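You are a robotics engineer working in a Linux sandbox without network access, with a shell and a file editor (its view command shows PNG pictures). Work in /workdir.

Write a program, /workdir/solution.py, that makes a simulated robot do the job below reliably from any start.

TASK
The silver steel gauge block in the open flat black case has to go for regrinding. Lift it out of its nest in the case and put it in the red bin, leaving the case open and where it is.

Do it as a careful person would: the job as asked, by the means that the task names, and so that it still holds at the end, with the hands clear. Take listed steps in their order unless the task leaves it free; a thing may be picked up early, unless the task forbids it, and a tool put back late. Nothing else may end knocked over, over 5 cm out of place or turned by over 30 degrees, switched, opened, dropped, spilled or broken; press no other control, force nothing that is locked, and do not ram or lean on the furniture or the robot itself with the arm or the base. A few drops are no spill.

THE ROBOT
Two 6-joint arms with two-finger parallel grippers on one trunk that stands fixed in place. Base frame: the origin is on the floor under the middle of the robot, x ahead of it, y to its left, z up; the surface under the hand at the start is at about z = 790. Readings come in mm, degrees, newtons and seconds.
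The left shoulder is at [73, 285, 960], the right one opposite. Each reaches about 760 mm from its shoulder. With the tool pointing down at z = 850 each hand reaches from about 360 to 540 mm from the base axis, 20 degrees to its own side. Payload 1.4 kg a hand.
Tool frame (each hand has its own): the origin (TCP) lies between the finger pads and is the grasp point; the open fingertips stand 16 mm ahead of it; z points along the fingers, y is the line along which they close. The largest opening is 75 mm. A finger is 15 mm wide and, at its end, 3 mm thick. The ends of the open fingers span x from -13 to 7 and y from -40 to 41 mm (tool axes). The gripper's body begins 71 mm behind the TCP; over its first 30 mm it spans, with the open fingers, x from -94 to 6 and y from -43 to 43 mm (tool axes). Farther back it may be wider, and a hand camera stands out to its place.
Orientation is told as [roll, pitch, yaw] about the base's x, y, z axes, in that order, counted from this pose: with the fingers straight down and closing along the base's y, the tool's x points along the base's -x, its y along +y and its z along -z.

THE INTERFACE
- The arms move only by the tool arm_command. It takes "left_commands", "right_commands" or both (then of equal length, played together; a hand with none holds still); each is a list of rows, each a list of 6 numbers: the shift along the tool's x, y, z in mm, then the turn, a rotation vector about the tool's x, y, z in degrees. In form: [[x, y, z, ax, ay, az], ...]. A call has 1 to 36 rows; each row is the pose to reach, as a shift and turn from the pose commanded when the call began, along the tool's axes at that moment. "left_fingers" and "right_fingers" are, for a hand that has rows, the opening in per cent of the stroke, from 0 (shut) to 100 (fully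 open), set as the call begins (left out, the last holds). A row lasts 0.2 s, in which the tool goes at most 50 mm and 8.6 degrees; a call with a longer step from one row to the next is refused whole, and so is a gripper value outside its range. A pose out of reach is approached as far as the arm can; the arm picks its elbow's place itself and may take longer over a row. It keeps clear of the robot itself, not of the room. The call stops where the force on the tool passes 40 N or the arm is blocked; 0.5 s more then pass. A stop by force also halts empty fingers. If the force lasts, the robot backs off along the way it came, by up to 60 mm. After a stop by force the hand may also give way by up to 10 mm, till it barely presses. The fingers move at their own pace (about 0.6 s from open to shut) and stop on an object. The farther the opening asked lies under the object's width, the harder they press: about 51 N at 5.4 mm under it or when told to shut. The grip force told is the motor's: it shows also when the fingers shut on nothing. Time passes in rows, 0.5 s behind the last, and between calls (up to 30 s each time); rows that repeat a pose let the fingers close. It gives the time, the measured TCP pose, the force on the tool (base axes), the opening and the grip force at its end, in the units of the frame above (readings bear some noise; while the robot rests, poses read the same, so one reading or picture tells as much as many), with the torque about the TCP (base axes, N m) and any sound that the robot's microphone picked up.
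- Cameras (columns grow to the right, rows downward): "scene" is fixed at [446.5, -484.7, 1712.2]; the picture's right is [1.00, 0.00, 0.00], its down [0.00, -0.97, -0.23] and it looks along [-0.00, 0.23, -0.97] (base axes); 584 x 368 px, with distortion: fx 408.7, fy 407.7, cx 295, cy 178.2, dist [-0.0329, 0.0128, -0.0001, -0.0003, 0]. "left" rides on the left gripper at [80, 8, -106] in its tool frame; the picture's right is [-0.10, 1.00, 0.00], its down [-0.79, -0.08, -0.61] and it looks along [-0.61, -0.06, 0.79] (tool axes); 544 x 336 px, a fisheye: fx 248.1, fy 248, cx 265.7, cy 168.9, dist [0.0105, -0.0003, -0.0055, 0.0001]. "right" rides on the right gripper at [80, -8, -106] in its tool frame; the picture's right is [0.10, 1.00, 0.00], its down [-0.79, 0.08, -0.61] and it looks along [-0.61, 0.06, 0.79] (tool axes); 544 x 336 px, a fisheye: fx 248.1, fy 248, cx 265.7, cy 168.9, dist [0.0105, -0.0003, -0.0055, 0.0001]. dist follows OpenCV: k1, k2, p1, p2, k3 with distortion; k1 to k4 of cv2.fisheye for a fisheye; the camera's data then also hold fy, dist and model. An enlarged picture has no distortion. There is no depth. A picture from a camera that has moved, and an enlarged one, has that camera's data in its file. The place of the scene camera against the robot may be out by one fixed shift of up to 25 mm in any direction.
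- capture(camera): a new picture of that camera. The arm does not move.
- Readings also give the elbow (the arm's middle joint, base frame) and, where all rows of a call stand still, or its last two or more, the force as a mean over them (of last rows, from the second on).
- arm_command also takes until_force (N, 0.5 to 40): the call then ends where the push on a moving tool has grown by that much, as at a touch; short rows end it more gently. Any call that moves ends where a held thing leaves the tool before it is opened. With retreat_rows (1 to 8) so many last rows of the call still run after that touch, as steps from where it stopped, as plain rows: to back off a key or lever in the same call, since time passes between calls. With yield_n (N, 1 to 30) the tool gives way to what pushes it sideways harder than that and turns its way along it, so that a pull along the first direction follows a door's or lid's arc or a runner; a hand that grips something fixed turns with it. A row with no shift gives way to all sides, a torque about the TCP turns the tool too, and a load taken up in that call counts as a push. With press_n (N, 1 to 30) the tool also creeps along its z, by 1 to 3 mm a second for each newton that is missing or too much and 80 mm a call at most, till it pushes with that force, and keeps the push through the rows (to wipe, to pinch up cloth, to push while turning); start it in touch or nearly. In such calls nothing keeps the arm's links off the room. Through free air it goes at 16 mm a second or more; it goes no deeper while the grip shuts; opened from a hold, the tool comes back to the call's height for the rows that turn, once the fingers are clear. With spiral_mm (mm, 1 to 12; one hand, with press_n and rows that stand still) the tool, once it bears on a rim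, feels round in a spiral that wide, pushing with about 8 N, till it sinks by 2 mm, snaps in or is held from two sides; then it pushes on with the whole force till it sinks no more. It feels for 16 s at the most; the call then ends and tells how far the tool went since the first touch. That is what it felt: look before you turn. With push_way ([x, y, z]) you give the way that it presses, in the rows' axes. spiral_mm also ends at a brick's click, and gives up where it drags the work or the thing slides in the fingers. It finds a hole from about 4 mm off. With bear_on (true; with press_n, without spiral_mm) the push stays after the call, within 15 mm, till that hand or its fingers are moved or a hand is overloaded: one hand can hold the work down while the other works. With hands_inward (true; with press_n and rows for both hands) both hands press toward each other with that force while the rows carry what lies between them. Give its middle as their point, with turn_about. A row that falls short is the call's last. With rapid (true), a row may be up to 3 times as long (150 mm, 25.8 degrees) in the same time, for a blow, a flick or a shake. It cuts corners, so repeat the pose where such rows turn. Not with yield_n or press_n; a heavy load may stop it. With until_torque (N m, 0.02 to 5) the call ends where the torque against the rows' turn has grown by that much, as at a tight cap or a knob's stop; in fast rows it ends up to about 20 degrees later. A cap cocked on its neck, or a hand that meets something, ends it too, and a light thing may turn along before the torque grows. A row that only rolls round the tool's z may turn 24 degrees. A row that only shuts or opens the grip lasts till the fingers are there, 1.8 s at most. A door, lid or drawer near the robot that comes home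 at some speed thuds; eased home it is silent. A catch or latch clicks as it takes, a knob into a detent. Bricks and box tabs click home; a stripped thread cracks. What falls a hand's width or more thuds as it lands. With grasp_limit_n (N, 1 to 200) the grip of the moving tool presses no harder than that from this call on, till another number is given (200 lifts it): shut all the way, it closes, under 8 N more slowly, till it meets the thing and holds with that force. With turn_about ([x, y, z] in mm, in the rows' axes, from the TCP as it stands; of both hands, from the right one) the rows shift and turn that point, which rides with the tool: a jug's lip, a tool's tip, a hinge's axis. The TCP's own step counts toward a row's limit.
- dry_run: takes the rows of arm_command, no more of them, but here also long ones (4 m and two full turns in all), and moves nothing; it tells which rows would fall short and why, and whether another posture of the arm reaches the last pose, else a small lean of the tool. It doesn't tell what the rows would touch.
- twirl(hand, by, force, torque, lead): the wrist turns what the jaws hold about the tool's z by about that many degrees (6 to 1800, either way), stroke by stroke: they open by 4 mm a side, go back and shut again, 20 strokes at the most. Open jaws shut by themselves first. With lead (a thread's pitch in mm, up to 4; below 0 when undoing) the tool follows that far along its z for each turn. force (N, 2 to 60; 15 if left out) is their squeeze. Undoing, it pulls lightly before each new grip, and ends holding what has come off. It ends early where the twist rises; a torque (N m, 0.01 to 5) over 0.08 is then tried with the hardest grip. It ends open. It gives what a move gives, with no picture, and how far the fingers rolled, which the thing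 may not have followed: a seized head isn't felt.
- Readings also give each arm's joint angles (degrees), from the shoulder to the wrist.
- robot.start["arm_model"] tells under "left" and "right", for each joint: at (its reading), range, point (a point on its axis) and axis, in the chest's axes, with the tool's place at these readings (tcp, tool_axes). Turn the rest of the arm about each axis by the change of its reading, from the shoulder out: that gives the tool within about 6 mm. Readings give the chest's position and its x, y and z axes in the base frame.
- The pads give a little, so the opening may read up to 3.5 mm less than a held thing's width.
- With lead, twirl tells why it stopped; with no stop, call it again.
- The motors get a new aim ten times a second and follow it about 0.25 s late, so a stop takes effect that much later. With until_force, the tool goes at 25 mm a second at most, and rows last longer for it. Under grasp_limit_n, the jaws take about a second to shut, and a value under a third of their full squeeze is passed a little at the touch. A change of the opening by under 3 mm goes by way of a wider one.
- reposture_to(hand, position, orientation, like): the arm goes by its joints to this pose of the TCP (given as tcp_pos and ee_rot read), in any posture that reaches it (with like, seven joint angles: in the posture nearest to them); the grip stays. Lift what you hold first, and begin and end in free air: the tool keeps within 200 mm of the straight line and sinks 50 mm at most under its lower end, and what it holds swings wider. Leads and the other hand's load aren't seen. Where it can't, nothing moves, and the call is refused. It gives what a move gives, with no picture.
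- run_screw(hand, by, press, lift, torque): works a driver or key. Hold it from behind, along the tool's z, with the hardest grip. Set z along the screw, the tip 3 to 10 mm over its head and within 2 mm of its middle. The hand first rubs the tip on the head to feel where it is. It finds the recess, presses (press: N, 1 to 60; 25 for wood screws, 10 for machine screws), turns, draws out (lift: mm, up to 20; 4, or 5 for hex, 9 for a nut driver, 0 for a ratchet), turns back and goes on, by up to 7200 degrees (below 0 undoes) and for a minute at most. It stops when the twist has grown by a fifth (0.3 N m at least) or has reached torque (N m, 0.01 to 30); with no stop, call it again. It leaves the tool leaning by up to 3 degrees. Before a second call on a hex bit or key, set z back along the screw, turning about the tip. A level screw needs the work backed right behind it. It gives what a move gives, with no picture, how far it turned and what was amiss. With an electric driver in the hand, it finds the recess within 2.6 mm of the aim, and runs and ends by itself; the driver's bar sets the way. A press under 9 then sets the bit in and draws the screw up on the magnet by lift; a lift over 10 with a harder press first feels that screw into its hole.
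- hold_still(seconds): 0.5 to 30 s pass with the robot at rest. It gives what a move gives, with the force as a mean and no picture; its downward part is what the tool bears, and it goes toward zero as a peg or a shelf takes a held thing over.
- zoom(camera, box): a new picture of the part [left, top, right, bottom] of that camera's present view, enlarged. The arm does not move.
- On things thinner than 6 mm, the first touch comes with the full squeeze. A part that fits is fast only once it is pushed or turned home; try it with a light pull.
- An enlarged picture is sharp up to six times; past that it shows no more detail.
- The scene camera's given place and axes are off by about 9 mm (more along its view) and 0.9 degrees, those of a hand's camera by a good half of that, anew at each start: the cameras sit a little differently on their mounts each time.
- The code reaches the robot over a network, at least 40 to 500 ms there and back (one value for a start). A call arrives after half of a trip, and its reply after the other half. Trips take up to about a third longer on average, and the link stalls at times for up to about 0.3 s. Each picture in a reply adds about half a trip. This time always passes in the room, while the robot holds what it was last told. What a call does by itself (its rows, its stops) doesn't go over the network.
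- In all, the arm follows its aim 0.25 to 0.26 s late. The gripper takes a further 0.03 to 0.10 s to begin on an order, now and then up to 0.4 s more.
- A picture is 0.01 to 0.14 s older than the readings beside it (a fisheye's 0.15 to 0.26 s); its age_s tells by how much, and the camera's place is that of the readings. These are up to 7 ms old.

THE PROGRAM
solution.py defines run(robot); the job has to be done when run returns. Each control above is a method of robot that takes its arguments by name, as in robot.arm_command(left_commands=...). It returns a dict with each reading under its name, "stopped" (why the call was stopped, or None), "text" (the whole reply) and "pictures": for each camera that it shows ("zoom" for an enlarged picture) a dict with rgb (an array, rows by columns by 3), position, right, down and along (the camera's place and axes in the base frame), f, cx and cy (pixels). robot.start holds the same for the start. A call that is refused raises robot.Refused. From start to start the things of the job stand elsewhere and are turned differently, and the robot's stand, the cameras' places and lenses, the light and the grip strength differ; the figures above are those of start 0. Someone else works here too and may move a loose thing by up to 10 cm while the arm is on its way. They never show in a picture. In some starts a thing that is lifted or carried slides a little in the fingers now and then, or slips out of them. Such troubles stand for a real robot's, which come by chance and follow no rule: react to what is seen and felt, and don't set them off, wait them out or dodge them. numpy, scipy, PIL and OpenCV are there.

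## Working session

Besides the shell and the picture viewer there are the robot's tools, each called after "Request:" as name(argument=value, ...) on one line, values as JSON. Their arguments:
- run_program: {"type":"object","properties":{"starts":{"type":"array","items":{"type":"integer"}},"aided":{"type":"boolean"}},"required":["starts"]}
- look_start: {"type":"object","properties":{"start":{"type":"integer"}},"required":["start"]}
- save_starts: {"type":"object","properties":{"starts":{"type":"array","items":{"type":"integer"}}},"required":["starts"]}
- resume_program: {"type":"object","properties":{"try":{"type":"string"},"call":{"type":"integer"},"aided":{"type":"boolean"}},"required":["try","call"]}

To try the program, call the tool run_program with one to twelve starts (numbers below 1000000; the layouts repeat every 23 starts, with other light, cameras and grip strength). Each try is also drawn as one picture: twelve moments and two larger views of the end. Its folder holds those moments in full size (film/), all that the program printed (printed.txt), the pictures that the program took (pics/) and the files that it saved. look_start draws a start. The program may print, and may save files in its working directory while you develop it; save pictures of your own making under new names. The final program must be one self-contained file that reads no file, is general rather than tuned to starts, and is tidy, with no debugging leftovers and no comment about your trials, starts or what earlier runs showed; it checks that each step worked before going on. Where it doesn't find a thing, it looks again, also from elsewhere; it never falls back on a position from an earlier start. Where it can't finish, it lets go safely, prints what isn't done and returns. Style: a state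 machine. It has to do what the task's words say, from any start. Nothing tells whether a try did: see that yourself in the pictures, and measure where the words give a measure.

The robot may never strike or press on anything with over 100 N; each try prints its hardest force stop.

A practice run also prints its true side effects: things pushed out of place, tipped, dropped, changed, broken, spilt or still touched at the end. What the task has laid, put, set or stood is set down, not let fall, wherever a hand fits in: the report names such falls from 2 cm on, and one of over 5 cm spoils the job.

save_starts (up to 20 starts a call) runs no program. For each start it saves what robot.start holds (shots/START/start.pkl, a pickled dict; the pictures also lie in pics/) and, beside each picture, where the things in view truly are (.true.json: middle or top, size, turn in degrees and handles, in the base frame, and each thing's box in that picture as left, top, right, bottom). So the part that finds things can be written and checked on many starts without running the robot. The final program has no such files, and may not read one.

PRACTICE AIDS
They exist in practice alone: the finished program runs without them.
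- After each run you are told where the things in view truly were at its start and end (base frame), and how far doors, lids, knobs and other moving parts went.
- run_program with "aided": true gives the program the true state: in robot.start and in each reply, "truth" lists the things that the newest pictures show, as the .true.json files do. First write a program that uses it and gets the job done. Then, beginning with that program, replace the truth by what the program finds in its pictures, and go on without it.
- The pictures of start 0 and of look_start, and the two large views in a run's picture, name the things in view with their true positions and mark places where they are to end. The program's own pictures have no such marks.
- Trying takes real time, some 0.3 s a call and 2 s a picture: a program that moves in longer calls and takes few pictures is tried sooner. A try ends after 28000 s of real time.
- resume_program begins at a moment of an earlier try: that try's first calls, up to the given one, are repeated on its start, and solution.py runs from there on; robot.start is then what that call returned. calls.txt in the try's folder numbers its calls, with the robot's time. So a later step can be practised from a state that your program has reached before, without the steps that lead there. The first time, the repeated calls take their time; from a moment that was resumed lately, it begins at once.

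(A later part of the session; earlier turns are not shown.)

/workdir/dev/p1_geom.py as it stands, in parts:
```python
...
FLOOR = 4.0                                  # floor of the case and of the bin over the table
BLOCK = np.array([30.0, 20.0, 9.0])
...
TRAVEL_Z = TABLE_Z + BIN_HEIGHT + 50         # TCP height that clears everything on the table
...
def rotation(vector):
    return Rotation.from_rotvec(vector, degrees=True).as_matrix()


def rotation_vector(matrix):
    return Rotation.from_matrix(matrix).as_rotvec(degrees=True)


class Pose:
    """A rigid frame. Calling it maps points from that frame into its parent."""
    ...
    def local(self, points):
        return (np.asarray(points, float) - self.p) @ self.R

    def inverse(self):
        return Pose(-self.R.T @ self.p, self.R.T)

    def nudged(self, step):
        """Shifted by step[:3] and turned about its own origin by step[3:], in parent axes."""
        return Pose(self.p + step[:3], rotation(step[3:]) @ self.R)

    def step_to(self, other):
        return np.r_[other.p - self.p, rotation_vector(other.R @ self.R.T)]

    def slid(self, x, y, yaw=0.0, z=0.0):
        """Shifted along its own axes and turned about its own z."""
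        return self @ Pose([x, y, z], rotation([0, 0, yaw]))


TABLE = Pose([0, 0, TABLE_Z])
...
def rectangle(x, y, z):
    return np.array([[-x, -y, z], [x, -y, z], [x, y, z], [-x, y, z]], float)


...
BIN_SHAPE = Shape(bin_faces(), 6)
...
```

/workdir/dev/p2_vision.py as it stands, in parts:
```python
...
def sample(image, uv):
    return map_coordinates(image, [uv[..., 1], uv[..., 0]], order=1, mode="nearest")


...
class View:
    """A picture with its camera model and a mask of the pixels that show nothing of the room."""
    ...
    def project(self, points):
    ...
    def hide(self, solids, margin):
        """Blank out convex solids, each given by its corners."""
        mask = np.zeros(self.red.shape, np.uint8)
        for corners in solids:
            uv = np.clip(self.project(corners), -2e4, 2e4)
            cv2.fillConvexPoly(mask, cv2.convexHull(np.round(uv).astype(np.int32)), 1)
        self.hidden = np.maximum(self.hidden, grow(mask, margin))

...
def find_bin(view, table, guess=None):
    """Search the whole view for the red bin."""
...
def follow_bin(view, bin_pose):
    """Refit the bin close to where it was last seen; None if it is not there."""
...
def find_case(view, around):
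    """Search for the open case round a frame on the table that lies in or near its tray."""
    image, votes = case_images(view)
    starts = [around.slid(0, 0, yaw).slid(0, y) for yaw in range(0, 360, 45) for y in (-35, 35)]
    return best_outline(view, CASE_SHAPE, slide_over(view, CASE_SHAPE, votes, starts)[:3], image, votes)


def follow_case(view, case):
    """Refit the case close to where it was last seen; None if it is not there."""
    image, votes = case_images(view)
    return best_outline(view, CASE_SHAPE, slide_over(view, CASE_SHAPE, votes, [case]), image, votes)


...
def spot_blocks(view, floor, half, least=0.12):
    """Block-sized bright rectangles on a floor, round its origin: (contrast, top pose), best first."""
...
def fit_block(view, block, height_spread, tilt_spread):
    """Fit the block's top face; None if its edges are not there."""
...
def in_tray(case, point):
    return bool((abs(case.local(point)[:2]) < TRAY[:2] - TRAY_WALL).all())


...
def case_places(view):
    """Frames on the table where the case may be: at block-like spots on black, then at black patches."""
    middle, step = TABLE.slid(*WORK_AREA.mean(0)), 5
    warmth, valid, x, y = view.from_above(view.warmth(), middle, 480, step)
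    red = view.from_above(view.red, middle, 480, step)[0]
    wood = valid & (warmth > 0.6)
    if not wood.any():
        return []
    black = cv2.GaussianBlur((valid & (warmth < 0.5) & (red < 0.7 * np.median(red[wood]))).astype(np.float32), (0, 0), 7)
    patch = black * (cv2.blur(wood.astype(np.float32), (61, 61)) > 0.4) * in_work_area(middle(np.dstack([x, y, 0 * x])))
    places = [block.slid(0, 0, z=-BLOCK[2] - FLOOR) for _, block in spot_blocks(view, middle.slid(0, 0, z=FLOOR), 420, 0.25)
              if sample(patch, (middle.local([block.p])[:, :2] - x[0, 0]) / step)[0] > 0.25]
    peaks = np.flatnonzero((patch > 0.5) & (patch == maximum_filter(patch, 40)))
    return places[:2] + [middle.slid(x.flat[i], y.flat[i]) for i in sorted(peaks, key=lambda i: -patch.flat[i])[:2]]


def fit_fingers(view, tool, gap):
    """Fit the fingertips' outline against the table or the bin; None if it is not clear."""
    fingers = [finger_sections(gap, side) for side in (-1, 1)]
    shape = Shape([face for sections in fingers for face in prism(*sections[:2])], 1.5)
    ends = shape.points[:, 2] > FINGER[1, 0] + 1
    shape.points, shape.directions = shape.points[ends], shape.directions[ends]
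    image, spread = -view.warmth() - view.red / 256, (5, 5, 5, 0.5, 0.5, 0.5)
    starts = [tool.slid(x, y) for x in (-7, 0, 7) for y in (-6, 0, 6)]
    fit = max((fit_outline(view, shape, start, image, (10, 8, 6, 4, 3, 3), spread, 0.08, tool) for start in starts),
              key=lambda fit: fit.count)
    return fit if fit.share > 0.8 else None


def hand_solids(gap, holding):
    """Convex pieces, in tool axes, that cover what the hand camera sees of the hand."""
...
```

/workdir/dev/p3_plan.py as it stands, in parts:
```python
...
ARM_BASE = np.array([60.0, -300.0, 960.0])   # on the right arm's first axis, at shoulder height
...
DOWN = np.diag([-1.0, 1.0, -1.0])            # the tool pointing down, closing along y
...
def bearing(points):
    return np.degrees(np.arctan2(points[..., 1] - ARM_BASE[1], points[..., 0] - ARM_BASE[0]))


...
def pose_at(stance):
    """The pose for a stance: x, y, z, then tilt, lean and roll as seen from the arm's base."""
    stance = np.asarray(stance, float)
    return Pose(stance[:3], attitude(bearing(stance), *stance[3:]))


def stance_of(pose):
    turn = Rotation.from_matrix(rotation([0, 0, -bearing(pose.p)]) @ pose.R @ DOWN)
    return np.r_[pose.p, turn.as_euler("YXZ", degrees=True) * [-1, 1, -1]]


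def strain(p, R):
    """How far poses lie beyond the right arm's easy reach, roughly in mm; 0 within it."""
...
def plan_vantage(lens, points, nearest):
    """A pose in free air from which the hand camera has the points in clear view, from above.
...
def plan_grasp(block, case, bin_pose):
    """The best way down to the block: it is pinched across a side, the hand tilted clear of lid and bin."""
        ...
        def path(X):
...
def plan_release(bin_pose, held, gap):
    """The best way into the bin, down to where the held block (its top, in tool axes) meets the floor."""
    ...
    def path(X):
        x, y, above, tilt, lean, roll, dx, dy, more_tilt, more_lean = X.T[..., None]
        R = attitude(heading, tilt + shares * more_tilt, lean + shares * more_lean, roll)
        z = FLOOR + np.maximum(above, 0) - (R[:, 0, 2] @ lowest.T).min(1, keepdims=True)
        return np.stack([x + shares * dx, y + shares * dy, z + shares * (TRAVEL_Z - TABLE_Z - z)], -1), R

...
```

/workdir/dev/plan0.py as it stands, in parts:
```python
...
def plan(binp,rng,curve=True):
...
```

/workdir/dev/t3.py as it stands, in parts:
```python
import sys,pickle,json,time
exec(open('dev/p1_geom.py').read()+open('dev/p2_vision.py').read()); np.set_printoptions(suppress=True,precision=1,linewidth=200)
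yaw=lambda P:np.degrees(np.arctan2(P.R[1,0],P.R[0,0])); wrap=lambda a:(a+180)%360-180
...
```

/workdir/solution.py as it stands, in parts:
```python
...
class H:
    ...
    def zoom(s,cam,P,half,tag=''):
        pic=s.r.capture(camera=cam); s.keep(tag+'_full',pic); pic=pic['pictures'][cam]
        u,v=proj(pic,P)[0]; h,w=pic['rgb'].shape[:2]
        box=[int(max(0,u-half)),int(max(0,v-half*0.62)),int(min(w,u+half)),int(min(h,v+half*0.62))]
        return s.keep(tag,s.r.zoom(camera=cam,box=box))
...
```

```bash
cd /workdir; python3 - <<'E'
s=open('dev/p2_vision.py').read()
a=s.index('    places = [block.slid'); b=s.index('def fit_fingers')
s=s[:a]+'''    spots = [(contrast, sample(patch, (middle.local([block.p])[:, :2] - x[0, 0]) / step)[0], block)
             for contrast, block in spot_blocks(view, middle.slid(0, 0, z=FLOOR), 420, 0.25)]
    spots = sorted((spot for spot in spots if spot[1] > 0.25), key=lambda spot: -spot[0] * spot[1])
    peaks = np.flatnonzero((patch > 0.5) & (patch == maximum_filter(patch, 40)))
    return ([block.slid(0, 0, z=-BLOCK[2] - FLOOR) for _, _, block in spots[:2]]
            + [middle.slid(x.flat[i], y.flat[i]) for i in sorted(peaks, key=lambda i: -patch.flat[i])[:2]])


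'''+s[b:]
open('dev/p2_vision.py','w').write(s)
E
cat > dev/p4_job.py <<'E'

# ---------------------------------------------------------------- the robot

STROKE = 75.0
ROW_MM, ROW_DEGREES, MAX_ROWS = 26.0, 4.8, 33
LEFT_REST = np.array([290.0, 270.0, 1000.0])
REST = pose_at([290, -330, 1000, 5, 0, 0])
ASIDE = [pose_at([230, -440, 1010, 0, 0, 0]), pose_at([250, -170, 1010, 0, 0, 0])]
SWEEP = [pose_at([x, y, 1020, 20, 0, 0]) for x, y in ((450, -120), (470, -330), (420, -510), (390, 20))]


def read_pose(reading, hand):
    turn = Rotation.from_euler("xyz", reading[f"{hand}_ee_rot"], degrees=True)
    return Pose(reading[f"{hand}_tcp_pos"], turn.as_matrix() @ DOWN)


def rows_for(start, poses):
    steps = (start.inverse() @ pose for pose in poses)
    return [np.r_[step.p, rotation_vector(step.R)].round(3).tolist() for step in steps]


class Arm:
    """The right arm, its gripper and its camera."""

    def __init__(self, robot):
        self.robot, self.reading = robot, robot.start
        self.commanded = self.pose
        self.told_mount = self.pose.inverse() @ View(robot.start["pictures"]["right"]).pose
        self.mount, self.calibrated = self.told_mount, False
        self.picture = robot.start["pictures"]["right"]
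        self.holding = False

    @property
    def pose(self):
        return read_pose(self.reading, "right")

    @property
    def gap(self):
        return self.reading["right_finger_gap"]

    def play(self, poses, **options):
        """Send one call; False if it did not run to its end."""
        self.reading = self.robot.arm_command(right_commands=rows_for(self.commanded, poses), **options)
        whole = not self.reading["stopped"] and "out of reach" not in self.reading["text"]
        self.commanded = poses[-1] if whole else self.pose
        return whole

    def move(self, *waypoints, pace=1.0, **options):
        """Go smoothly through the waypoints; False if the arm was stopped on the way."""
        stances = np.array([stance_of(pose) for pose in (self.commanded, *waypoints)])
        legs = np.diff(stances, axis=0)
        turns = abs(np.diff(bearing(stances))) + np.linalg.norm(legs[:, 3:], axis=1)
        rows = np.maximum(np.linalg.norm(legs[:, :3], axis=1) / ROW_MM, turns / ROW_DEGREES) / pace
        marks = np.r_[0, np.cumsum(rows + 1e-6)]
        t = np.linspace(0, 1, int(marks[-1]) + 3)[1:]
        poses = [pose_at([np.interp(at, marks, column) for column in stances.T])
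                 for at in marks[-1] * t * t * (3 - 2 * t)]
        poses.append(poses[-1])
        return all(self.play(poses[i:i + MAX_ROWS], **options) for i in range(0, len(poses), MAX_ROWS))

    def travel(self, goal):
        """Rise clear of everything on the table if need be, then go to a pose in free air."""
        here = stance_of(self.commanded)
        if here[2] > TRAVEL_Z - 12:
            return self.move(goal)
        lifts = [pose_at(np.r_[here[:2] - back * (here[:2] - ARM_BASE[:2]), TRAVEL_Z, here[3] + tilt, here[4:]])
                 for back, tilt in ((0, 0), (0.02, 5), (0.05, 10), (0.1, 15))]
        return self.move(min(lifts, key=lambda pose: strain(pose.p, pose.R)), goal)

    def settle(self, goal, tolerance, tries):
        """Work off the joints' friction and sag till the reading is at the goal; returns the miss."""
        for _ in range(tries):
            miss = self.pose.step_to(goal)
            lead = goal.step_to(self.commanded) + miss
            if (abs(miss) < np.r_[tolerance, 1.5, 1.5, 1.5]).all() or np.linalg.norm(lead[:3]) > 20:
                break
            if not self.play([self.commanded.nudged(miss)] * 2):
                break
        return self.pose.step_to(goal)[:3]

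    def set_gap(self, gap):
        self.play([self.commanded] * 4, right_fingers=float(np.clip(100 * gap / STROKE, 0, 100)))

    def view(self, picture):
        """A hand picture with the camera's measured mount, the hand itself blanked out."""
        view = View(picture)
        tool = view.pose @ self.told_mount.inverse()
        if view.fisheye and not self.calibrated and not self.holding:
            fingers = fit_fingers(view, tool, self.gap)
            if fingers:
                self.mount, self.calibrated = fingers.pose.inverse() @ view.pose, True
        view.pose = tool @ self.mount
        view.hide([tool(solid) for solid in hand_solids(self.gap, self.holding)], 6 if self.calibrated else 18)
        return view

    def look(self):
        self.picture = self.robot.capture(camera="right")["pictures"]["right"]
        return self.view(self.picture)

    def look_closely(self, view, point, radius):
        """An enlargement of the part of the present view round a point."""
        u, v = view.project(point)
        half = max(40.0, radius * view.focal[0] / np.linalg.norm(point - view.pose.p))
        box = np.clip([u - half, v - half, u + half, v + half], 0, [view.width, view.height] * 2)
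        return self.view(self.robot.zoom(camera="right", box=[int(b) for b in box])["pictures"]["zoom"])

    def vantage(self, points, nearest):
        lens = View(self.picture)
        lens.pose = self.mount
        lens.hide(hand_solids(self.gap, self.holding), 6)
        return plan_vantage(lens, points, nearest)


# ---------------------------------------------------------------- the job

def differs(a, b, mm, degrees):
    step = a.step_to(b)
    return np.linalg.norm(step[:3]) > mm or np.linalg.norm(step[3:]) > degrees


class Job:
    """The state machine. Each state is a method that returns the name of the next one."""

    VISITS = 8   # how often a state may be entered before the job is given up

    def __init__(self, robot):
        self.robot, self.arm = robot, Arm(robot)
        self.bin = self.case = self.block = None   # poses as the hand camera last saw them
        self.bin_in_scene = None                   # the bin as the scene camera last saw it
        self.places = []                           # where to look for the block next
        self.plan = self.held = None
        self.problem = None

    def run(self):
        state, visits = "clear_left_arm", {}
        while state:
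            visits[state] = visits.get(state, 0) + 1
            if visits[state] > self.VISITS:
                state = self.fail(f"no progress at the step '{state}'")
            print(f"{self.arm.reading['time']:6.1f} s  {state}")
            try:
                state = getattr(self, state)()
            except self.robot.Refused as refusal:
                state = None if state == "give_up" else self.fail(f"the robot refused a call: {refusal}")

    def fail(self, problem):
        self.problem = problem
        return "give_up"

    # ------------------------------------------------------------ helpers

    def scene(self):
        return View(self.robot.capture(camera="scene")["pictures"]["scene"])

    def bin_has_moved(self):
        """Compare the bin with the last scene picture, and shift its known pose if it was moved."""
        fit = find_bin(self.scene(), TABLE, self.bin_in_scene)
        if not fit:
            return False
        before, self.bin_in_scene = self.bin_in_scene, fit.pose
        if before is None or np.linalg.norm((fit.pose.p - before.p)[:2]) < 12:
            return False
        self.bin = self.bin.nudged(np.r_[(fit.pose.p - before.p)[:2], 0, 0, 0, 0])
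        return True

    def table_under(self, point):
        """The table plane as the hand camera last saw it, with its origin under a point."""
        table = self.case or self.bin or TABLE
        return table.slid(*table.local(point)[:2])

    def measure_block(self, view, rough, on_case):
        """The block's exact pose from an enlarged picture; firmer if the case in view fixes the floor."""
        close = self.arm.look_closely(view, rough.p, 32)
        fit = fit_block(close, rough, *((0.7, 0.3) if on_case else (6, 1.5)))
        if fit:
            print("   block", fit.pose.p.round(1), round(fit.share, 2), rough.step_to(fit.pose).round(1))
        return fit.pose if fit else None

    def follow_block(self):
        """Look again and update case and block; False if they are no longer where they were."""
        view = self.arm.look()
        rough, on_case = self.block, self.case and in_tray(self.case, self.block.p)
        if on_case:
            case = follow_case(view, self.case)
            if not case or differs(case.pose, self.case, 22, 8):
                return False
            print("   case", case.pose.p.round(1), round(case.share, 2), case.count, self.case.step_to(case.pose).round(1))
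            rough, self.case = case.pose @ self.case.inverse() @ self.block, case.pose
        block = self.measure_block(view, rough, on_case)
        self.block = block or rough
        return block is not None

    def still_holding(self):
        self.arm.holding = self.arm.gap > BLOCK[2] - 4
        return self.arm.holding

    def lost(self):
        print("the block has slipped out of the fingers")
        self.places = [self.table_under(self.arm.pose.p)]
        return "search"

    # ------------------------------------------------------------ states

    def clear_left_arm(self):
        """Take the idle arm out of the way and out of the scene camera's view."""
        left = read_pose(self.arm.reading, "left")
        if left.p[1] < LEFT_REST[1] - 50:
            count = int(np.linalg.norm(LEFT_REST - left.p) / ROW_MM) + 1
            poses = [Pose(p, left.R) for p in np.linspace(left.p, LEFT_REST, count + 1)[1:]]
            self.arm.reading = self.robot.arm_command(left_commands=rows_for(left, poses))
        return "survey"

    def survey(self):
        """Get rough places of bin and case: from the scene camera, else from the hand camera."""
        bin_pose, places = None, []
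        for pose, by_hand in [(None, False)] + [(p, False) for p in ASIDE] + [(p, True) for p in SWEEP]:
            if pose:
                self.arm.travel(pose)
            view = self.arm.look() if by_hand else self.scene()
            fit = None if bin_pose else find_bin(view, TABLE)
            if fit:
                bin_pose = fit.pose
                self.bin_in_scene = None if by_hand else fit.pose
            places = places or case_places(view)
            if bin_pose and (places or self.arm.holding):
                self.bin, self.places = TABLE.slid(*bin_pose.p[:2], TABLE.step_to(bin_pose)[5]), places
                return "view_bin"
        return self.fail("the red bin was not found" if places else "the open case was not found")

    def view_bin(self):
        """Measure the bin with the hand camera."""
        self.arm.travel(self.arm.vantage(self.bin(BIN_SHAPE.corners), 280))
        if self.arm.holding and not self.still_holding():
            return self.lost()
        view = self.arm.look()
        fit = find_bin(view, TABLE, self.bin)
        if not fit:
            return "survey"
        print("   bin", fit.pose.p.round(1), TABLE.step_to(fit.pose)[3:].round(1), round(fit.share, 2), fit.count, "mount", self.arm.calibrated, self.arm.told_mount.step_to(self.arm.mount).round(1))
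        aimed_well = np.linalg.norm(fit.pose.p - self.bin.p) < 70
        self.bin = fit.pose
        if not aimed_well:
            return "view_bin"
        return "enter_bin" if self.arm.holding else "view_block"

    def view_block(self):
        """Find the block, and the case round it, from above with the hand camera."""
        if not self.places:
            return "survey"
        place = self.places.pop(0)
        self.arm.travel(self.arm.vantage(place(rectangle(80, 90, 0)), 230))
        view = self.arm.look()
        spots = spot_blocks(view, self.table_under(place.p).slid(0, 0, z=FLOOR), 125)
        around = [self.table_under(block.p) for _, block in spots[:1]] + [self.table_under(place.p)]
        case = next(filter(None, (find_case(view, frame) for frame in around)), None)
        if case:
            self.case = case.pose
            print("   case", case.pose.p.round(1), TABLE.step_to(case.pose)[3:].round(1), round(case.share, 2), case.count)
            spots = spot_blocks(view, self.table_under(place.p).slid(0, 0, z=FLOOR), 125)
            spots.sort(key=lambda spot: not in_tray(self.case, spot[1].p))
        for _, rough in spots[:3]:
            on_case = bool(case) and in_tray(self.case, rough.p)
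            self.block = self.measure_block(view, rough if on_case else rough.slid(0, 0, z=-FLOOR), on_case)
            if self.block:
                return "approach"
        return "view_block"

    def approach(self):
        """Come down to just over the block in stages, looking again at each."""
        self.plan = plan_grasp(self.block, self.case, self.bin)
        print("   grasp", round(self.plan.cost), round(self.plan.clearance, 1), stance_of(self.block @ self.plan.poses[0]).round())
        if self.plan.clearance < 0:
            return self.fail("the hand cannot get at the block where it lies")
        self.arm.set_gap(self.plan.gap)
        for stage in (7, 5, 3, 1):
            arrived = self.arm.move(self.block @ self.plan.poses[stage])
            moved = stage > 1 and self.bin_has_moved()
            if not arrived or moved or not self.follow_block():
                self.back_out(self.block, stage)
                self.places = [self.table_under(self.block.p)]
                return "view_bin" if moved else "view_block"
        return "grip"

    def back_out(self, frame, stage):
        """Leave along the planned way in, from a stage of it."""
        return self.arm.move(*[frame @ pose for pose in self.plan.poses[min(stage + 1, len(self.plan.poses) - 1):]])

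    def grip(self):
        """Line the fingers up with the block, lower them to its floor and shut them."""
        tolerance = abs(self.block.R @ self.plan.poses[0].R @ [3.0, 0, 0]) + 1.2
        for _ in range(3):
            near = self.block @ self.plan.poses[1]
            miss = self.arm.settle(near, tolerance, 5)
            self.follow_block()
            off = (self.block @ self.plan.poses[1]).local(self.arm.pose.p)
            print("   near", miss.round(1), off.round(1))
            if abs(off[1]) < 2.5:
                break
        goal = self.block @ self.plan.poses[0]
        self.arm.move(self.arm.commanded.nudged(self.arm.pose.step_to(goal)), pace=0.3)
        print("   down", self.arm.pose.step_to(goal).round(1), self.arm.reading["right_force"])
        miss = self.arm.settle(goal, tolerance + [1, 1, 0], 3)
        print("   at", miss.round(1), self.arm.reading["right_force"])
        self.arm.look()
        self.arm.set_gap(0)
        self.held = self.arm.pose.inverse() @ self.block
        self.held.p[1] = 0
        print("   gap", self.arm.gap)
        if min(abs(self.arm.gap + 1 - BLOCK[:2])) < 3.5:
            self.arm.holding = True
            return "lift"
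        self.arm.set_gap(self.plan.gap)
        self.back_out(self.block, 0)
        self.places = [self.table_under(self.block.p)]
        return "view_block"

    def lift(self):
        """Lift the block straight out of its place and up to travelling height."""
        self.arm.move(self.block @ self.plan.poses[1], pace=0.4)
        if self.still_holding():
            self.back_out(self.block, 1)
        return "view_bin" if self.still_holding() else self.lost()

    def enter_bin(self):
        """Lower the block to the floor of the bin, checking the bin's place on the way."""
        self.plan = plan_release(self.bin, self.held, self.arm.gap)
        print("   release", round(self.plan.cost), round(self.plan.clearance, 1), stance_of(self.bin @ self.plan.poses[0]).round())
        for stage in (7, 5, 2):
            arrived = self.arm.move(self.bin @ self.plan.poses[stage])
            if not self.still_holding():
                self.back_out(self.bin, stage)
                return self.lost()
            fit = follow_bin(self.arm.look(), self.bin)
            print("   bin", fit and (self.bin.step_to(fit.pose).round(1), round(fit.share, 2), fit.count))
            if not arrived or (not fit and stage > 2):
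                self.back_out(self.bin, stage)
                return "view_bin"
            if fit:
                self.bin = fit.pose
        goal = self.bin @ self.plan.poses[0]
        self.arm.move(goal, pace=0.4)
        miss = self.arm.settle(goal, [6, 6, 2], 2)
        print("   at", miss.round(1), self.arm.reading["right_force"])
        return "release"

    def release(self):
        self.block = self.arm.pose @ self.held
        self.arm.set_gap(self.plan.gap)
        self.arm.holding = False
        self.arm.look()
        self.back_out(self.bin, 0)
        return "verify"

    def verify(self):
        view = self.arm.look()
        self.arm.travel(self.arm.vantage(self.table_under(self.block.p)(rectangle(30, 30, FLOOR)), 260))
        view = self.arm.look()
        floor = self.bin.slid(*self.bin.local(self.block.p)[:2], z=FLOOR)
        print("   spots", [(round(c, 2), (b.p - self.block.p).round()) for c, b in spot_blocks(view, floor, 60)])
        return "finish"

    def search(self):
        self.arm.set_gap(STROKE)
        return "view_block"

    def finish(self):
        self.arm.travel(REST)
        self.scene()
        print("done: the gauge block lies in the red bin")

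    def give_up(self):
        self.arm.travel(REST)
        print(f"not done: {self.problem}")


def run(robot):
    Job(robot).run()
E
cat > dev/wrap.py <<'E'


import pickle as _pk
class _Log:
    def __init__(s,r): s.r=r; s.start=r.start; s.Refused=r.Refused; s.log=[('start',{},r.start)]; s.T={}; s.see(r.start)
    def see(s,rep):
        for t in rep.get('truth') or []:
            if 'centre' in t and t['name'] in('gauge block','rework bin','gauge case'):
                k=(t['centre'],t.get('yaw'),t.get('tilt'))
                if s.T.get(t['name'])!=k and (t['name'] in s.T) and (t['name']!='gauge block' or k[0][2]<830): print('      TRUTH',t['name'],k)
                s.T[t['name']]=k
    def __getattr__(s,n):
        def f(**k):
            rep=getattr(s.r,n)(**k); s.log.append((n,k,rep)); s.see(rep)
            if rep.get('stopped') or 'out of reach' in rep['text'] or 'sound' in rep['text']: print('      CALL',len(s.log)-1,rep.get('stopped'),[l for l in rep['text'].split('\n') if 'reach' in l or 'sound' in l],rep.get('right_tcp_pos'),rep.get('right_finger_gap'))
            return rep
        return f
_run=run
def run(robot):
    np.set_printoptions(suppress=True,legacy='1.25')
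    L=_Log(robot)
    try: _run(L)
    finally: _pk.dump(L.log,open('log.pkl','wb'))
E
cat > dev/build.sh <<'E'
#!/bin/bash
cd /workdir; cat dev/p1_geom.py dev/p2_vision.py dev/p3_plan.py dev/p4_job.py > solution.py; cp solution.py dev/core.py
[ "$1" = log ] && cat dev/wrap.py >> solution.py
python3 -c "import ast;ast.parse(open('solution.py').read())" && wc -l solution.py
E
chmod +x dev/build.sh; dev/build.sh log
cat > dev/t5.py <<'E'
import sys,pickle,glob,time; sys.path.insert(0,'dev')
from core import *
np.set_printoptions(suppress=True,precision=1,linewidth=200)
class Rb: pass
for f in sorted(glob.glob('runs/00[56]*/log.pkl')):
    L=dict(pickle.load(open(f,'rb'))); r=Rb(); r.start=L['start']
    for tag in ['case_hi','bin_hi','bin_back','v1','v2','v3']:
        if tag not in L: continue
        a=Arm(r); v=View(L[tag]['pictures']['right']); tool=v.pose@a.told_mount.inverse(); fit=fit_fingers(v,tool,75.)
        a.view(L[tag]['pictures']['right']); v=a.view(L[tag]['pictures']['right']); b=find_bin(v,TABLE); T=[t for t in r.start['truth'] if t['name']=='rework bin'][0]
        print(f[5:16],tag,(tool.R.T@tool.step_to(fit.pose)[:3],tool.step_to(fit.pose)[3:],round(float(fit.share),2),fit.count) if fit else None,'bin',(Pose(T['top'][:2]+[790],rotation([0,0,T['yaw']])).step_to(b.pose),round(float(b.share),2)) if b else None)
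t=time.time(); print(stance_of(a.vantage(Pose([666,-315,790],rotation([0,0,15]))(BIN_SHAPE.corners),280)),stance_of(a.vantage(Pose([442,-361,790],rotation([0,0,92]))(BIN_SHAPE.corners),280)),stance_of(a.vantage(Pose([600,-118,790])(rectangle(80,90,0)),230)),time.time()-t)
E
python3 dev/t5.py
```

```text
1059 solution.py
005_start13 case_hi (array([-4.6, -1.8,  0.7]), array([-0. ,  0.1, -0.1]), 0.83, 96) bin (array([ -7.4,  10.2,   3.5,  -0.6,   0.6, 176.6]), 0.97)
005_start13 bin_hi (array([-4.7, -2. ,  1.5]), array([-0.2,  0.2,  0.1]), 0.97, 112) bin (array([  6. , -15.3,   5.4,  -1.6,  -1.5,  -3. ]), 0.96)
005_start13 bin_back (array([-4.6, -2. ,  1.7]), array([-0.1,  0.1,  0.1]), 0.97, 111) bin (array([  3.4, -22.6,   7.7,  -2.6,  -1.2,  -3.2]), 0.96)
005_start18 case_hi None bin (array([-7.5, -7.3, -3.5, -0.9,  1.5,  0.1]), 1.0)
005_start18 bin_hi (array([-2.3,  1. ,  4.9]), array([-0.3,  0.1,  0.1]), 0.98, 112) bin (array([-8.3, -0.5, -9. , -0.7,  3. , -0.7]), 0.99)
005_start18 bin_back (array([-2.3,  0.9,  5.1]), array([-0.3,  0.1,  0.1]), 1.0, 114) bin (array([ -8.6,  -0.4, -10.7,   3.7,   0.8, 179.1]), 0.96)
005_start21 case_hi (array([-1.1, -3. ,  1.3]), array([ 0.1,  0.1, -0.1]), 0.87, 99) bin (array([-0.9,  1.3, -4. ,  0.8,  0.8,  1.1]), 0.99)
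005_start21 bin_hi (array([-1.1, -3. ,  1.6]), array([ 0.1,  0.1, -0.1]), 0.95, 108) bin (array([-5.4, -0.4, -5.1,  0.1,  1.6,  0.1]), 0.99)
005_start21 bin_back (array([-1.1, -3. ,  2. ]), array([ 0.1,  0.1, -0.1]), 1.0, 115) bin (array([-4.1, -0.8, -6.1,  0.4,  1.3,  0.2]), 0.96)
005_start5/ case_hi None bin (array([ 12.6,   8.8, -12.6,   1.3,  -0.6,   0.5]), 0.91)
005_start5/ bin_hi None bin (array([11.5,  7.5, -9.2,  1.8, -0.2,  0.5]), 0.92)
005_start5/ bin_back None bin (array([ 35.4,  63.4,  -0.2,   0.1,   0.9, -90.5]), 0.71)
006_start1/ v1 (array([-5.1,  3.6,  4.7]), array([-0. ,  0.1, -0. ]), 0.99, 114) bin (array([10.4,  6.6,  7.6,  0.6, -2.2,  2. ]), 0.99)
006_start1/ v2 (array([-5.2,  3.6,  4.6]), array([-0. ,  0.1, -0. ]), 0.99, 114) bin (array([ 7.9, -0.8,  6.4,  0.3, -0.1,  1.9]), 0.99)
006_start1/ v3 (array([-5.1,  3.6,  4.5]), array([ 0.1,  0.1, -0. ]), 1.0, 115) bin (array([   7.4,   10.4,    2. ,    1.7,    3.4, -177.5]), 0.98)
006_start20 v1 (array([ 4.4,  0.9, -4.5]), array([-0.1,  0.2,  0. ]), 1.0, 115) bin (array([ 7.2, -1.9,  8.2, -0.9, -1.7, -1.2]), 0.99)
006_start20 v2 (array([ 4.4,  0.9, -4.3]), array([-0.2,  0. ,  0. ]), 0.98, 113) bin (array([ 8. , -9.2,  0.3, -1. , -1.7, -1.5]), 1.0)
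006_start20 v3 (array([ 4.2,  0.9, -4.5]), array([-0. ,  0.1, -0. ]), 0.88, 101) bin (array([ 8.6, -3.6,  7.8, -0.3, -2. , -1.4]), 0.97)
006_start5/ v1 (array([-7.8, -0. ,  2.1]), array([-0.2,  0.1,  0. ]), 1.0, 114) bin (array([ 6.2, 10.5, -2. ,  1.4, -0.8,  1.1]), 0.93)
006_start5/ v2 (array([-7.9,  0.1,  2.5]), array([-0. ,  0.1, -0.1]), 0.99, 114) bin (array([  4.9,   3.7,   4.9,  -2.1,  -1.5, 179.9]), 0.87)
006_start5/ v3 (array([-7.8,  0.1,  2.4]), array([0. , 0.1, 0. ]), 0.97, 112) bin (array([ 5.4,  6.8, -6.8,  1.4, -0.5,  0.9]), 0.99)
006_start6/ v1 (array([-2. ,  0.3, -2.7]), array([ 0.2,  0.1, -0. ]), 1.0, 115) bin (array([ 8.6, -5.2,  8.7, -1.4, -1.9, -0.9]), 0.99)
006_start6/ v2 (array([-1.9,  0.3, -2.8]), array([ 0. ,  0.2, -0.1]), 1.0, 114) bin (array([  6.4, -12.4,   3.6,  -1.9,  -2.2,  -0.6]), 0.95)
006_start6/ v3 (array([-1.9,  0.3, -2.9]), array([ 0.1,  0.1, -0.1]), 1.0, 115) bin (array([  9.1,   1.3,   7.3,  -4.4,   1.5, 178.3]), 0.99)
[ 575.4 -346.3  976.1   25.6   -0.1   -0.2] [ 391.3 -342.7 1005.     3.7   -0.4   -0.2] [ 513.9 -148.9  975.3   17.    -0.1    0.2] 0.11263513565063477
```

```bash
cd /workdir && cat dev/build.sh && cat dev/wrap.py && wc -l dev/p*.py && cat dev/p1_geom.py
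```

```text
#!/bin/bash
cd /workdir; cat dev/p1_geom.py dev/p2_vision.py dev/p3_plan.py dev/p4_job.py > solution.py; cp solution.py dev/core.py
[ "$1" = log ] && cat dev/wrap.py >> solution.py
python3 -c "import ast;ast.parse(open('solution.py').read())" && wc -l solution.py


import pickle as _pk
class _Log:
    def __init__(s,r): s.r=r; s.start=r.start; s.Refused=r.Refused; s.log=[('start',{},r.start)]; s.T={}; s.see(r.start)
    def see(s,rep):
        for t in rep.get('truth') or []:
            if 'centre' in t and t['name'] in('gauge block','rework bin','gauge case'):
                k=(t['centre'],t.get('yaw'),t.get('tilt'))
                if s.T.get(t['name'])!=k and (t['name'] in s.T) and (t['name']!='gauge block' or k[0][2]<830): print('      TRUTH',t['name'],k)
                s.T[t['name']]=k
    def __getattr__(s,n):
        def f(**k):
            rep=getattr(s.r,n)(**k); s.log.append((n,k,rep)); s.see(rep)
            if rep.get('stopped') or 'out of reach' in rep['text'] or 'sound' in rep['text']: print('      CALL',len(s.log)-1,rep.get('stopped'),[l for l in rep['text'].split('\n') if 'reach' in l or 'sound' in l],rep.get('right_tcp_pos'),rep.get('right_finger_gap'))
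            return rep
        return f
_run=run
def run(robot):
    np.set_printoptions(suppress=True,legacy='1.25')
    L=_Log(robot)
    try: _run(L)
    finally: _pk.dump(L.log,open('log.pkl','wb'))
  143 dev/p1_geom.py
  292 dev/p2_vision.py
  224 dev/p3_plan.py
  377 dev/p4_job.py
   55 dev/plan0.py
   39 dev/probe_lib.py
 1130 total
"""Take the steel gauge block out of its open case and set it down in the red bin.

The scene camera gives rough places. The right hand's camera then fits outline models of the
fingers, the case, the block and the bin, so that every close move is made relative to what
the hand itself sees. Lengths are in mm, angles in degrees.
"""
from collections import namedtuple

import cv2
import numpy as np
from scipy.ndimage import map_coordinates, maximum_filter
from scipy.spatial.transform import Rotation

TABLE_Z = 790.0
FLOOR = 4.0                                  # floor of the case and of the bin over the table
BLOCK = np.array([30.0, 20.0, 9.0])
TRAY = np.array([44.5, 70.0, 12.6])          # half depth, half length, height; hinge at +x
TRAY_WALL = 4.0
LID_PIVOT = np.array([45.0, 0.0, 14.3])
LID_LENGTH, LID_SLOPE = 90.5, 70.0
BIN_FOOT = np.array([71.0, 114.0])           # half sizes; the low front is at -y
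BIN_RIM = np.array([74.5, 116.5])
BIN_INSIDE = np.array([68.0, 110.0])
BIN_HEIGHT, BIN_FRONT, BIN_POST, BIN_LEDGE = 125.0, 70.0, 11.0, 6.0
WORK_AREA = np.array([[330.0, -680.0], [860.0, 130.0]])
TRAVEL_Z = TABLE_Z + BIN_HEIGHT + 50         # TCP height that clears everything on the table


# ---------------------------------------------------------------- geometry

def rotation(vector):
    return Rotation.from_rotvec(vector, degrees=True).as_matrix()


def rotation_vector(matrix):
    return Rotation.from_matrix(matrix).as_rotvec(degrees=True)


class Pose:
    """A rigid frame. Calling it maps points from that frame into its parent."""

    def __init__(self, p=(0, 0, 0), R=None):
        self.p = np.array(p, float)
        self.R = np.eye(3) if R is None else np.array(R, float)

    def __call__(self, points):
        return np.asarray(points, float) @ self.R.T + self.p

    def __matmul__(self, other):
        return Pose(self(other.p), self.R @ other.R)

    def local(self, points):
        return (np.asarray(points, float) - self.p) @ self.R

    def inverse(self):
        return Pose(-self.R.T @ self.p, self.R.T)

    def nudged(self, step):
        """Shifted by step[:3] and turned about its own origin by step[3:], in parent axes."""
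        return Pose(self.p + step[:3], rotation(step[3:]) @ self.R)

    def step_to(self, other):
        return np.r_[other.p - self.p, rotation_vector(other.R @ self.R.T)]

    def slid(self, x, y, yaw=0.0, z=0.0):
        """Shifted along its own axes and turned about its own z."""
        return self @ Pose([x, y, z], rotation([0, 0, yaw]))


TABLE = Pose([0, 0, TABLE_Z])


def in_work_area(points):
    xy = np.asarray(points)[..., :2]
    return ((xy > WORK_AREA[0]) & (xy < WORK_AREA[1])).all(-1)


def rectangle(x, y, z):
    return np.array([[-x, -y, z], [x, -y, z], [x, y, z], [-x, y, z]], float)


def prism(a, b):
    """The faces of the solid between two matching polygons."""
    return [a, b] + [np.array([a[i - 1], a[i], b[i], b[i - 1]]) for i in range(len(a))]


class Shape:
    """An outline model: flat faces, with sample points along their edges."""

    def __init__(self, faces, spacing):
        loops, edges = [], {}
        for face in faces:
            sides = list(zip(face, np.roll(face, -1, 0)))
            loops.append(np.vstack([np.linspace(a, b, 2 + int(np.linalg.norm(b - a) / 25), endpoint=False)
                                    for a, b in sides]))
            edges.update({frozenset((tuple(a), tuple(b))): (a, b) for a, b in sides})
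        points, directions = [], []
        for a, b in edges.values():
            length = np.linalg.norm(b - a)
            shares = np.linspace(0.1, 0.9, max(2, int(length / spacing)))
            points.append(a + np.outer(shares, b - a))
            directions.append(np.tile((b - a) / length, (len(shares), 1)))
        self.points, self.directions = np.vstack(points), np.vstack(directions)
        self.corners = np.unique(np.vstack(faces), axis=0)
        self.loops, self.cuts = np.vstack(loops), np.cumsum([len(loop) for loop in loops])[:-1]

    def mask(self, view, pose, shrink=1):
        """The silhouette in a view, optionally in a picture shrunk by a whole factor."""
        mask = np.zeros((view.height // shrink, view.width // shrink), np.uint8)
        uv = np.clip((view.project(pose(self.loops)) + 0.5) / shrink - 0.5, -2e4, 2e4)
        for loop in np.split(np.round(uv * 8).astype(np.int32), self.cuts):
            cv2.fillPoly(mask, [loop], 1, shift=3)
        return mask


def bin_faces():
    foot, rim = rectangle(*BIN_FOOT, 0), rectangle(*BIN_RIM, BIN_HEIGHT)
    lip = foot[:2] + (rim[:2] - foot[:2]) * BIN_FRONT / BIN_HEIGHT
    faces = [foot, np.vstack([foot[:2], lip[::-1]]), np.vstack([foot[2:], rim[:1:-1]])]
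    for i, j, inward in ((0, 3, BIN_POST), (1, 2, -BIN_POST)):
        wall = np.array([foot[i], foot[j], rim[j], rim[i]])
        faces += prism(wall, wall + [inward, 0, 0])
    return faces


LID = Pose(LID_PIVOT, rotation([0, -LID_SLOPE, 0])).slid(LID_LENGTH / 2, 0)   # z faces the tray
CASE_SHAPE = Shape(prism(rectangle(*TRAY[:2], 0), rectangle(*TRAY))
                   + [LID(rectangle(LID_LENGTH / 2, TRAY[1] + 0.6, 0))], 5)
BIN_SHAPE = Shape(bin_faces(), 6)
BLOCK_SHAPE = Shape([rectangle(*BLOCK[:2] / 2, 0)], 1.5)                      # its top face

# A finger from tip to root: z, the x of its straight and of its slanted edge, its thickness.
FINGER = np.array([[16, 7, -3.5, 2.6], [-15, 7.5, -30, 9], [-36, 8, -62, 22], [-43, 8, -94, 28],
                   [-53, 8, -94, 28]], float)
BODY = np.array([rectangle(51, 43, z) + [-43, 0, 0] for z in (-50, -78)])


def finger_sections(gap, side):
    """The cross sections of one finger in tool axes, from tip to root."""
    inner = side * gap / 2
    return np.array([[[near, inner, z], [far, inner, z], [far, inner + side * thick, z],
                      [near, inner + side * thick, z]] for z, near, far, thick in FINGER])
```

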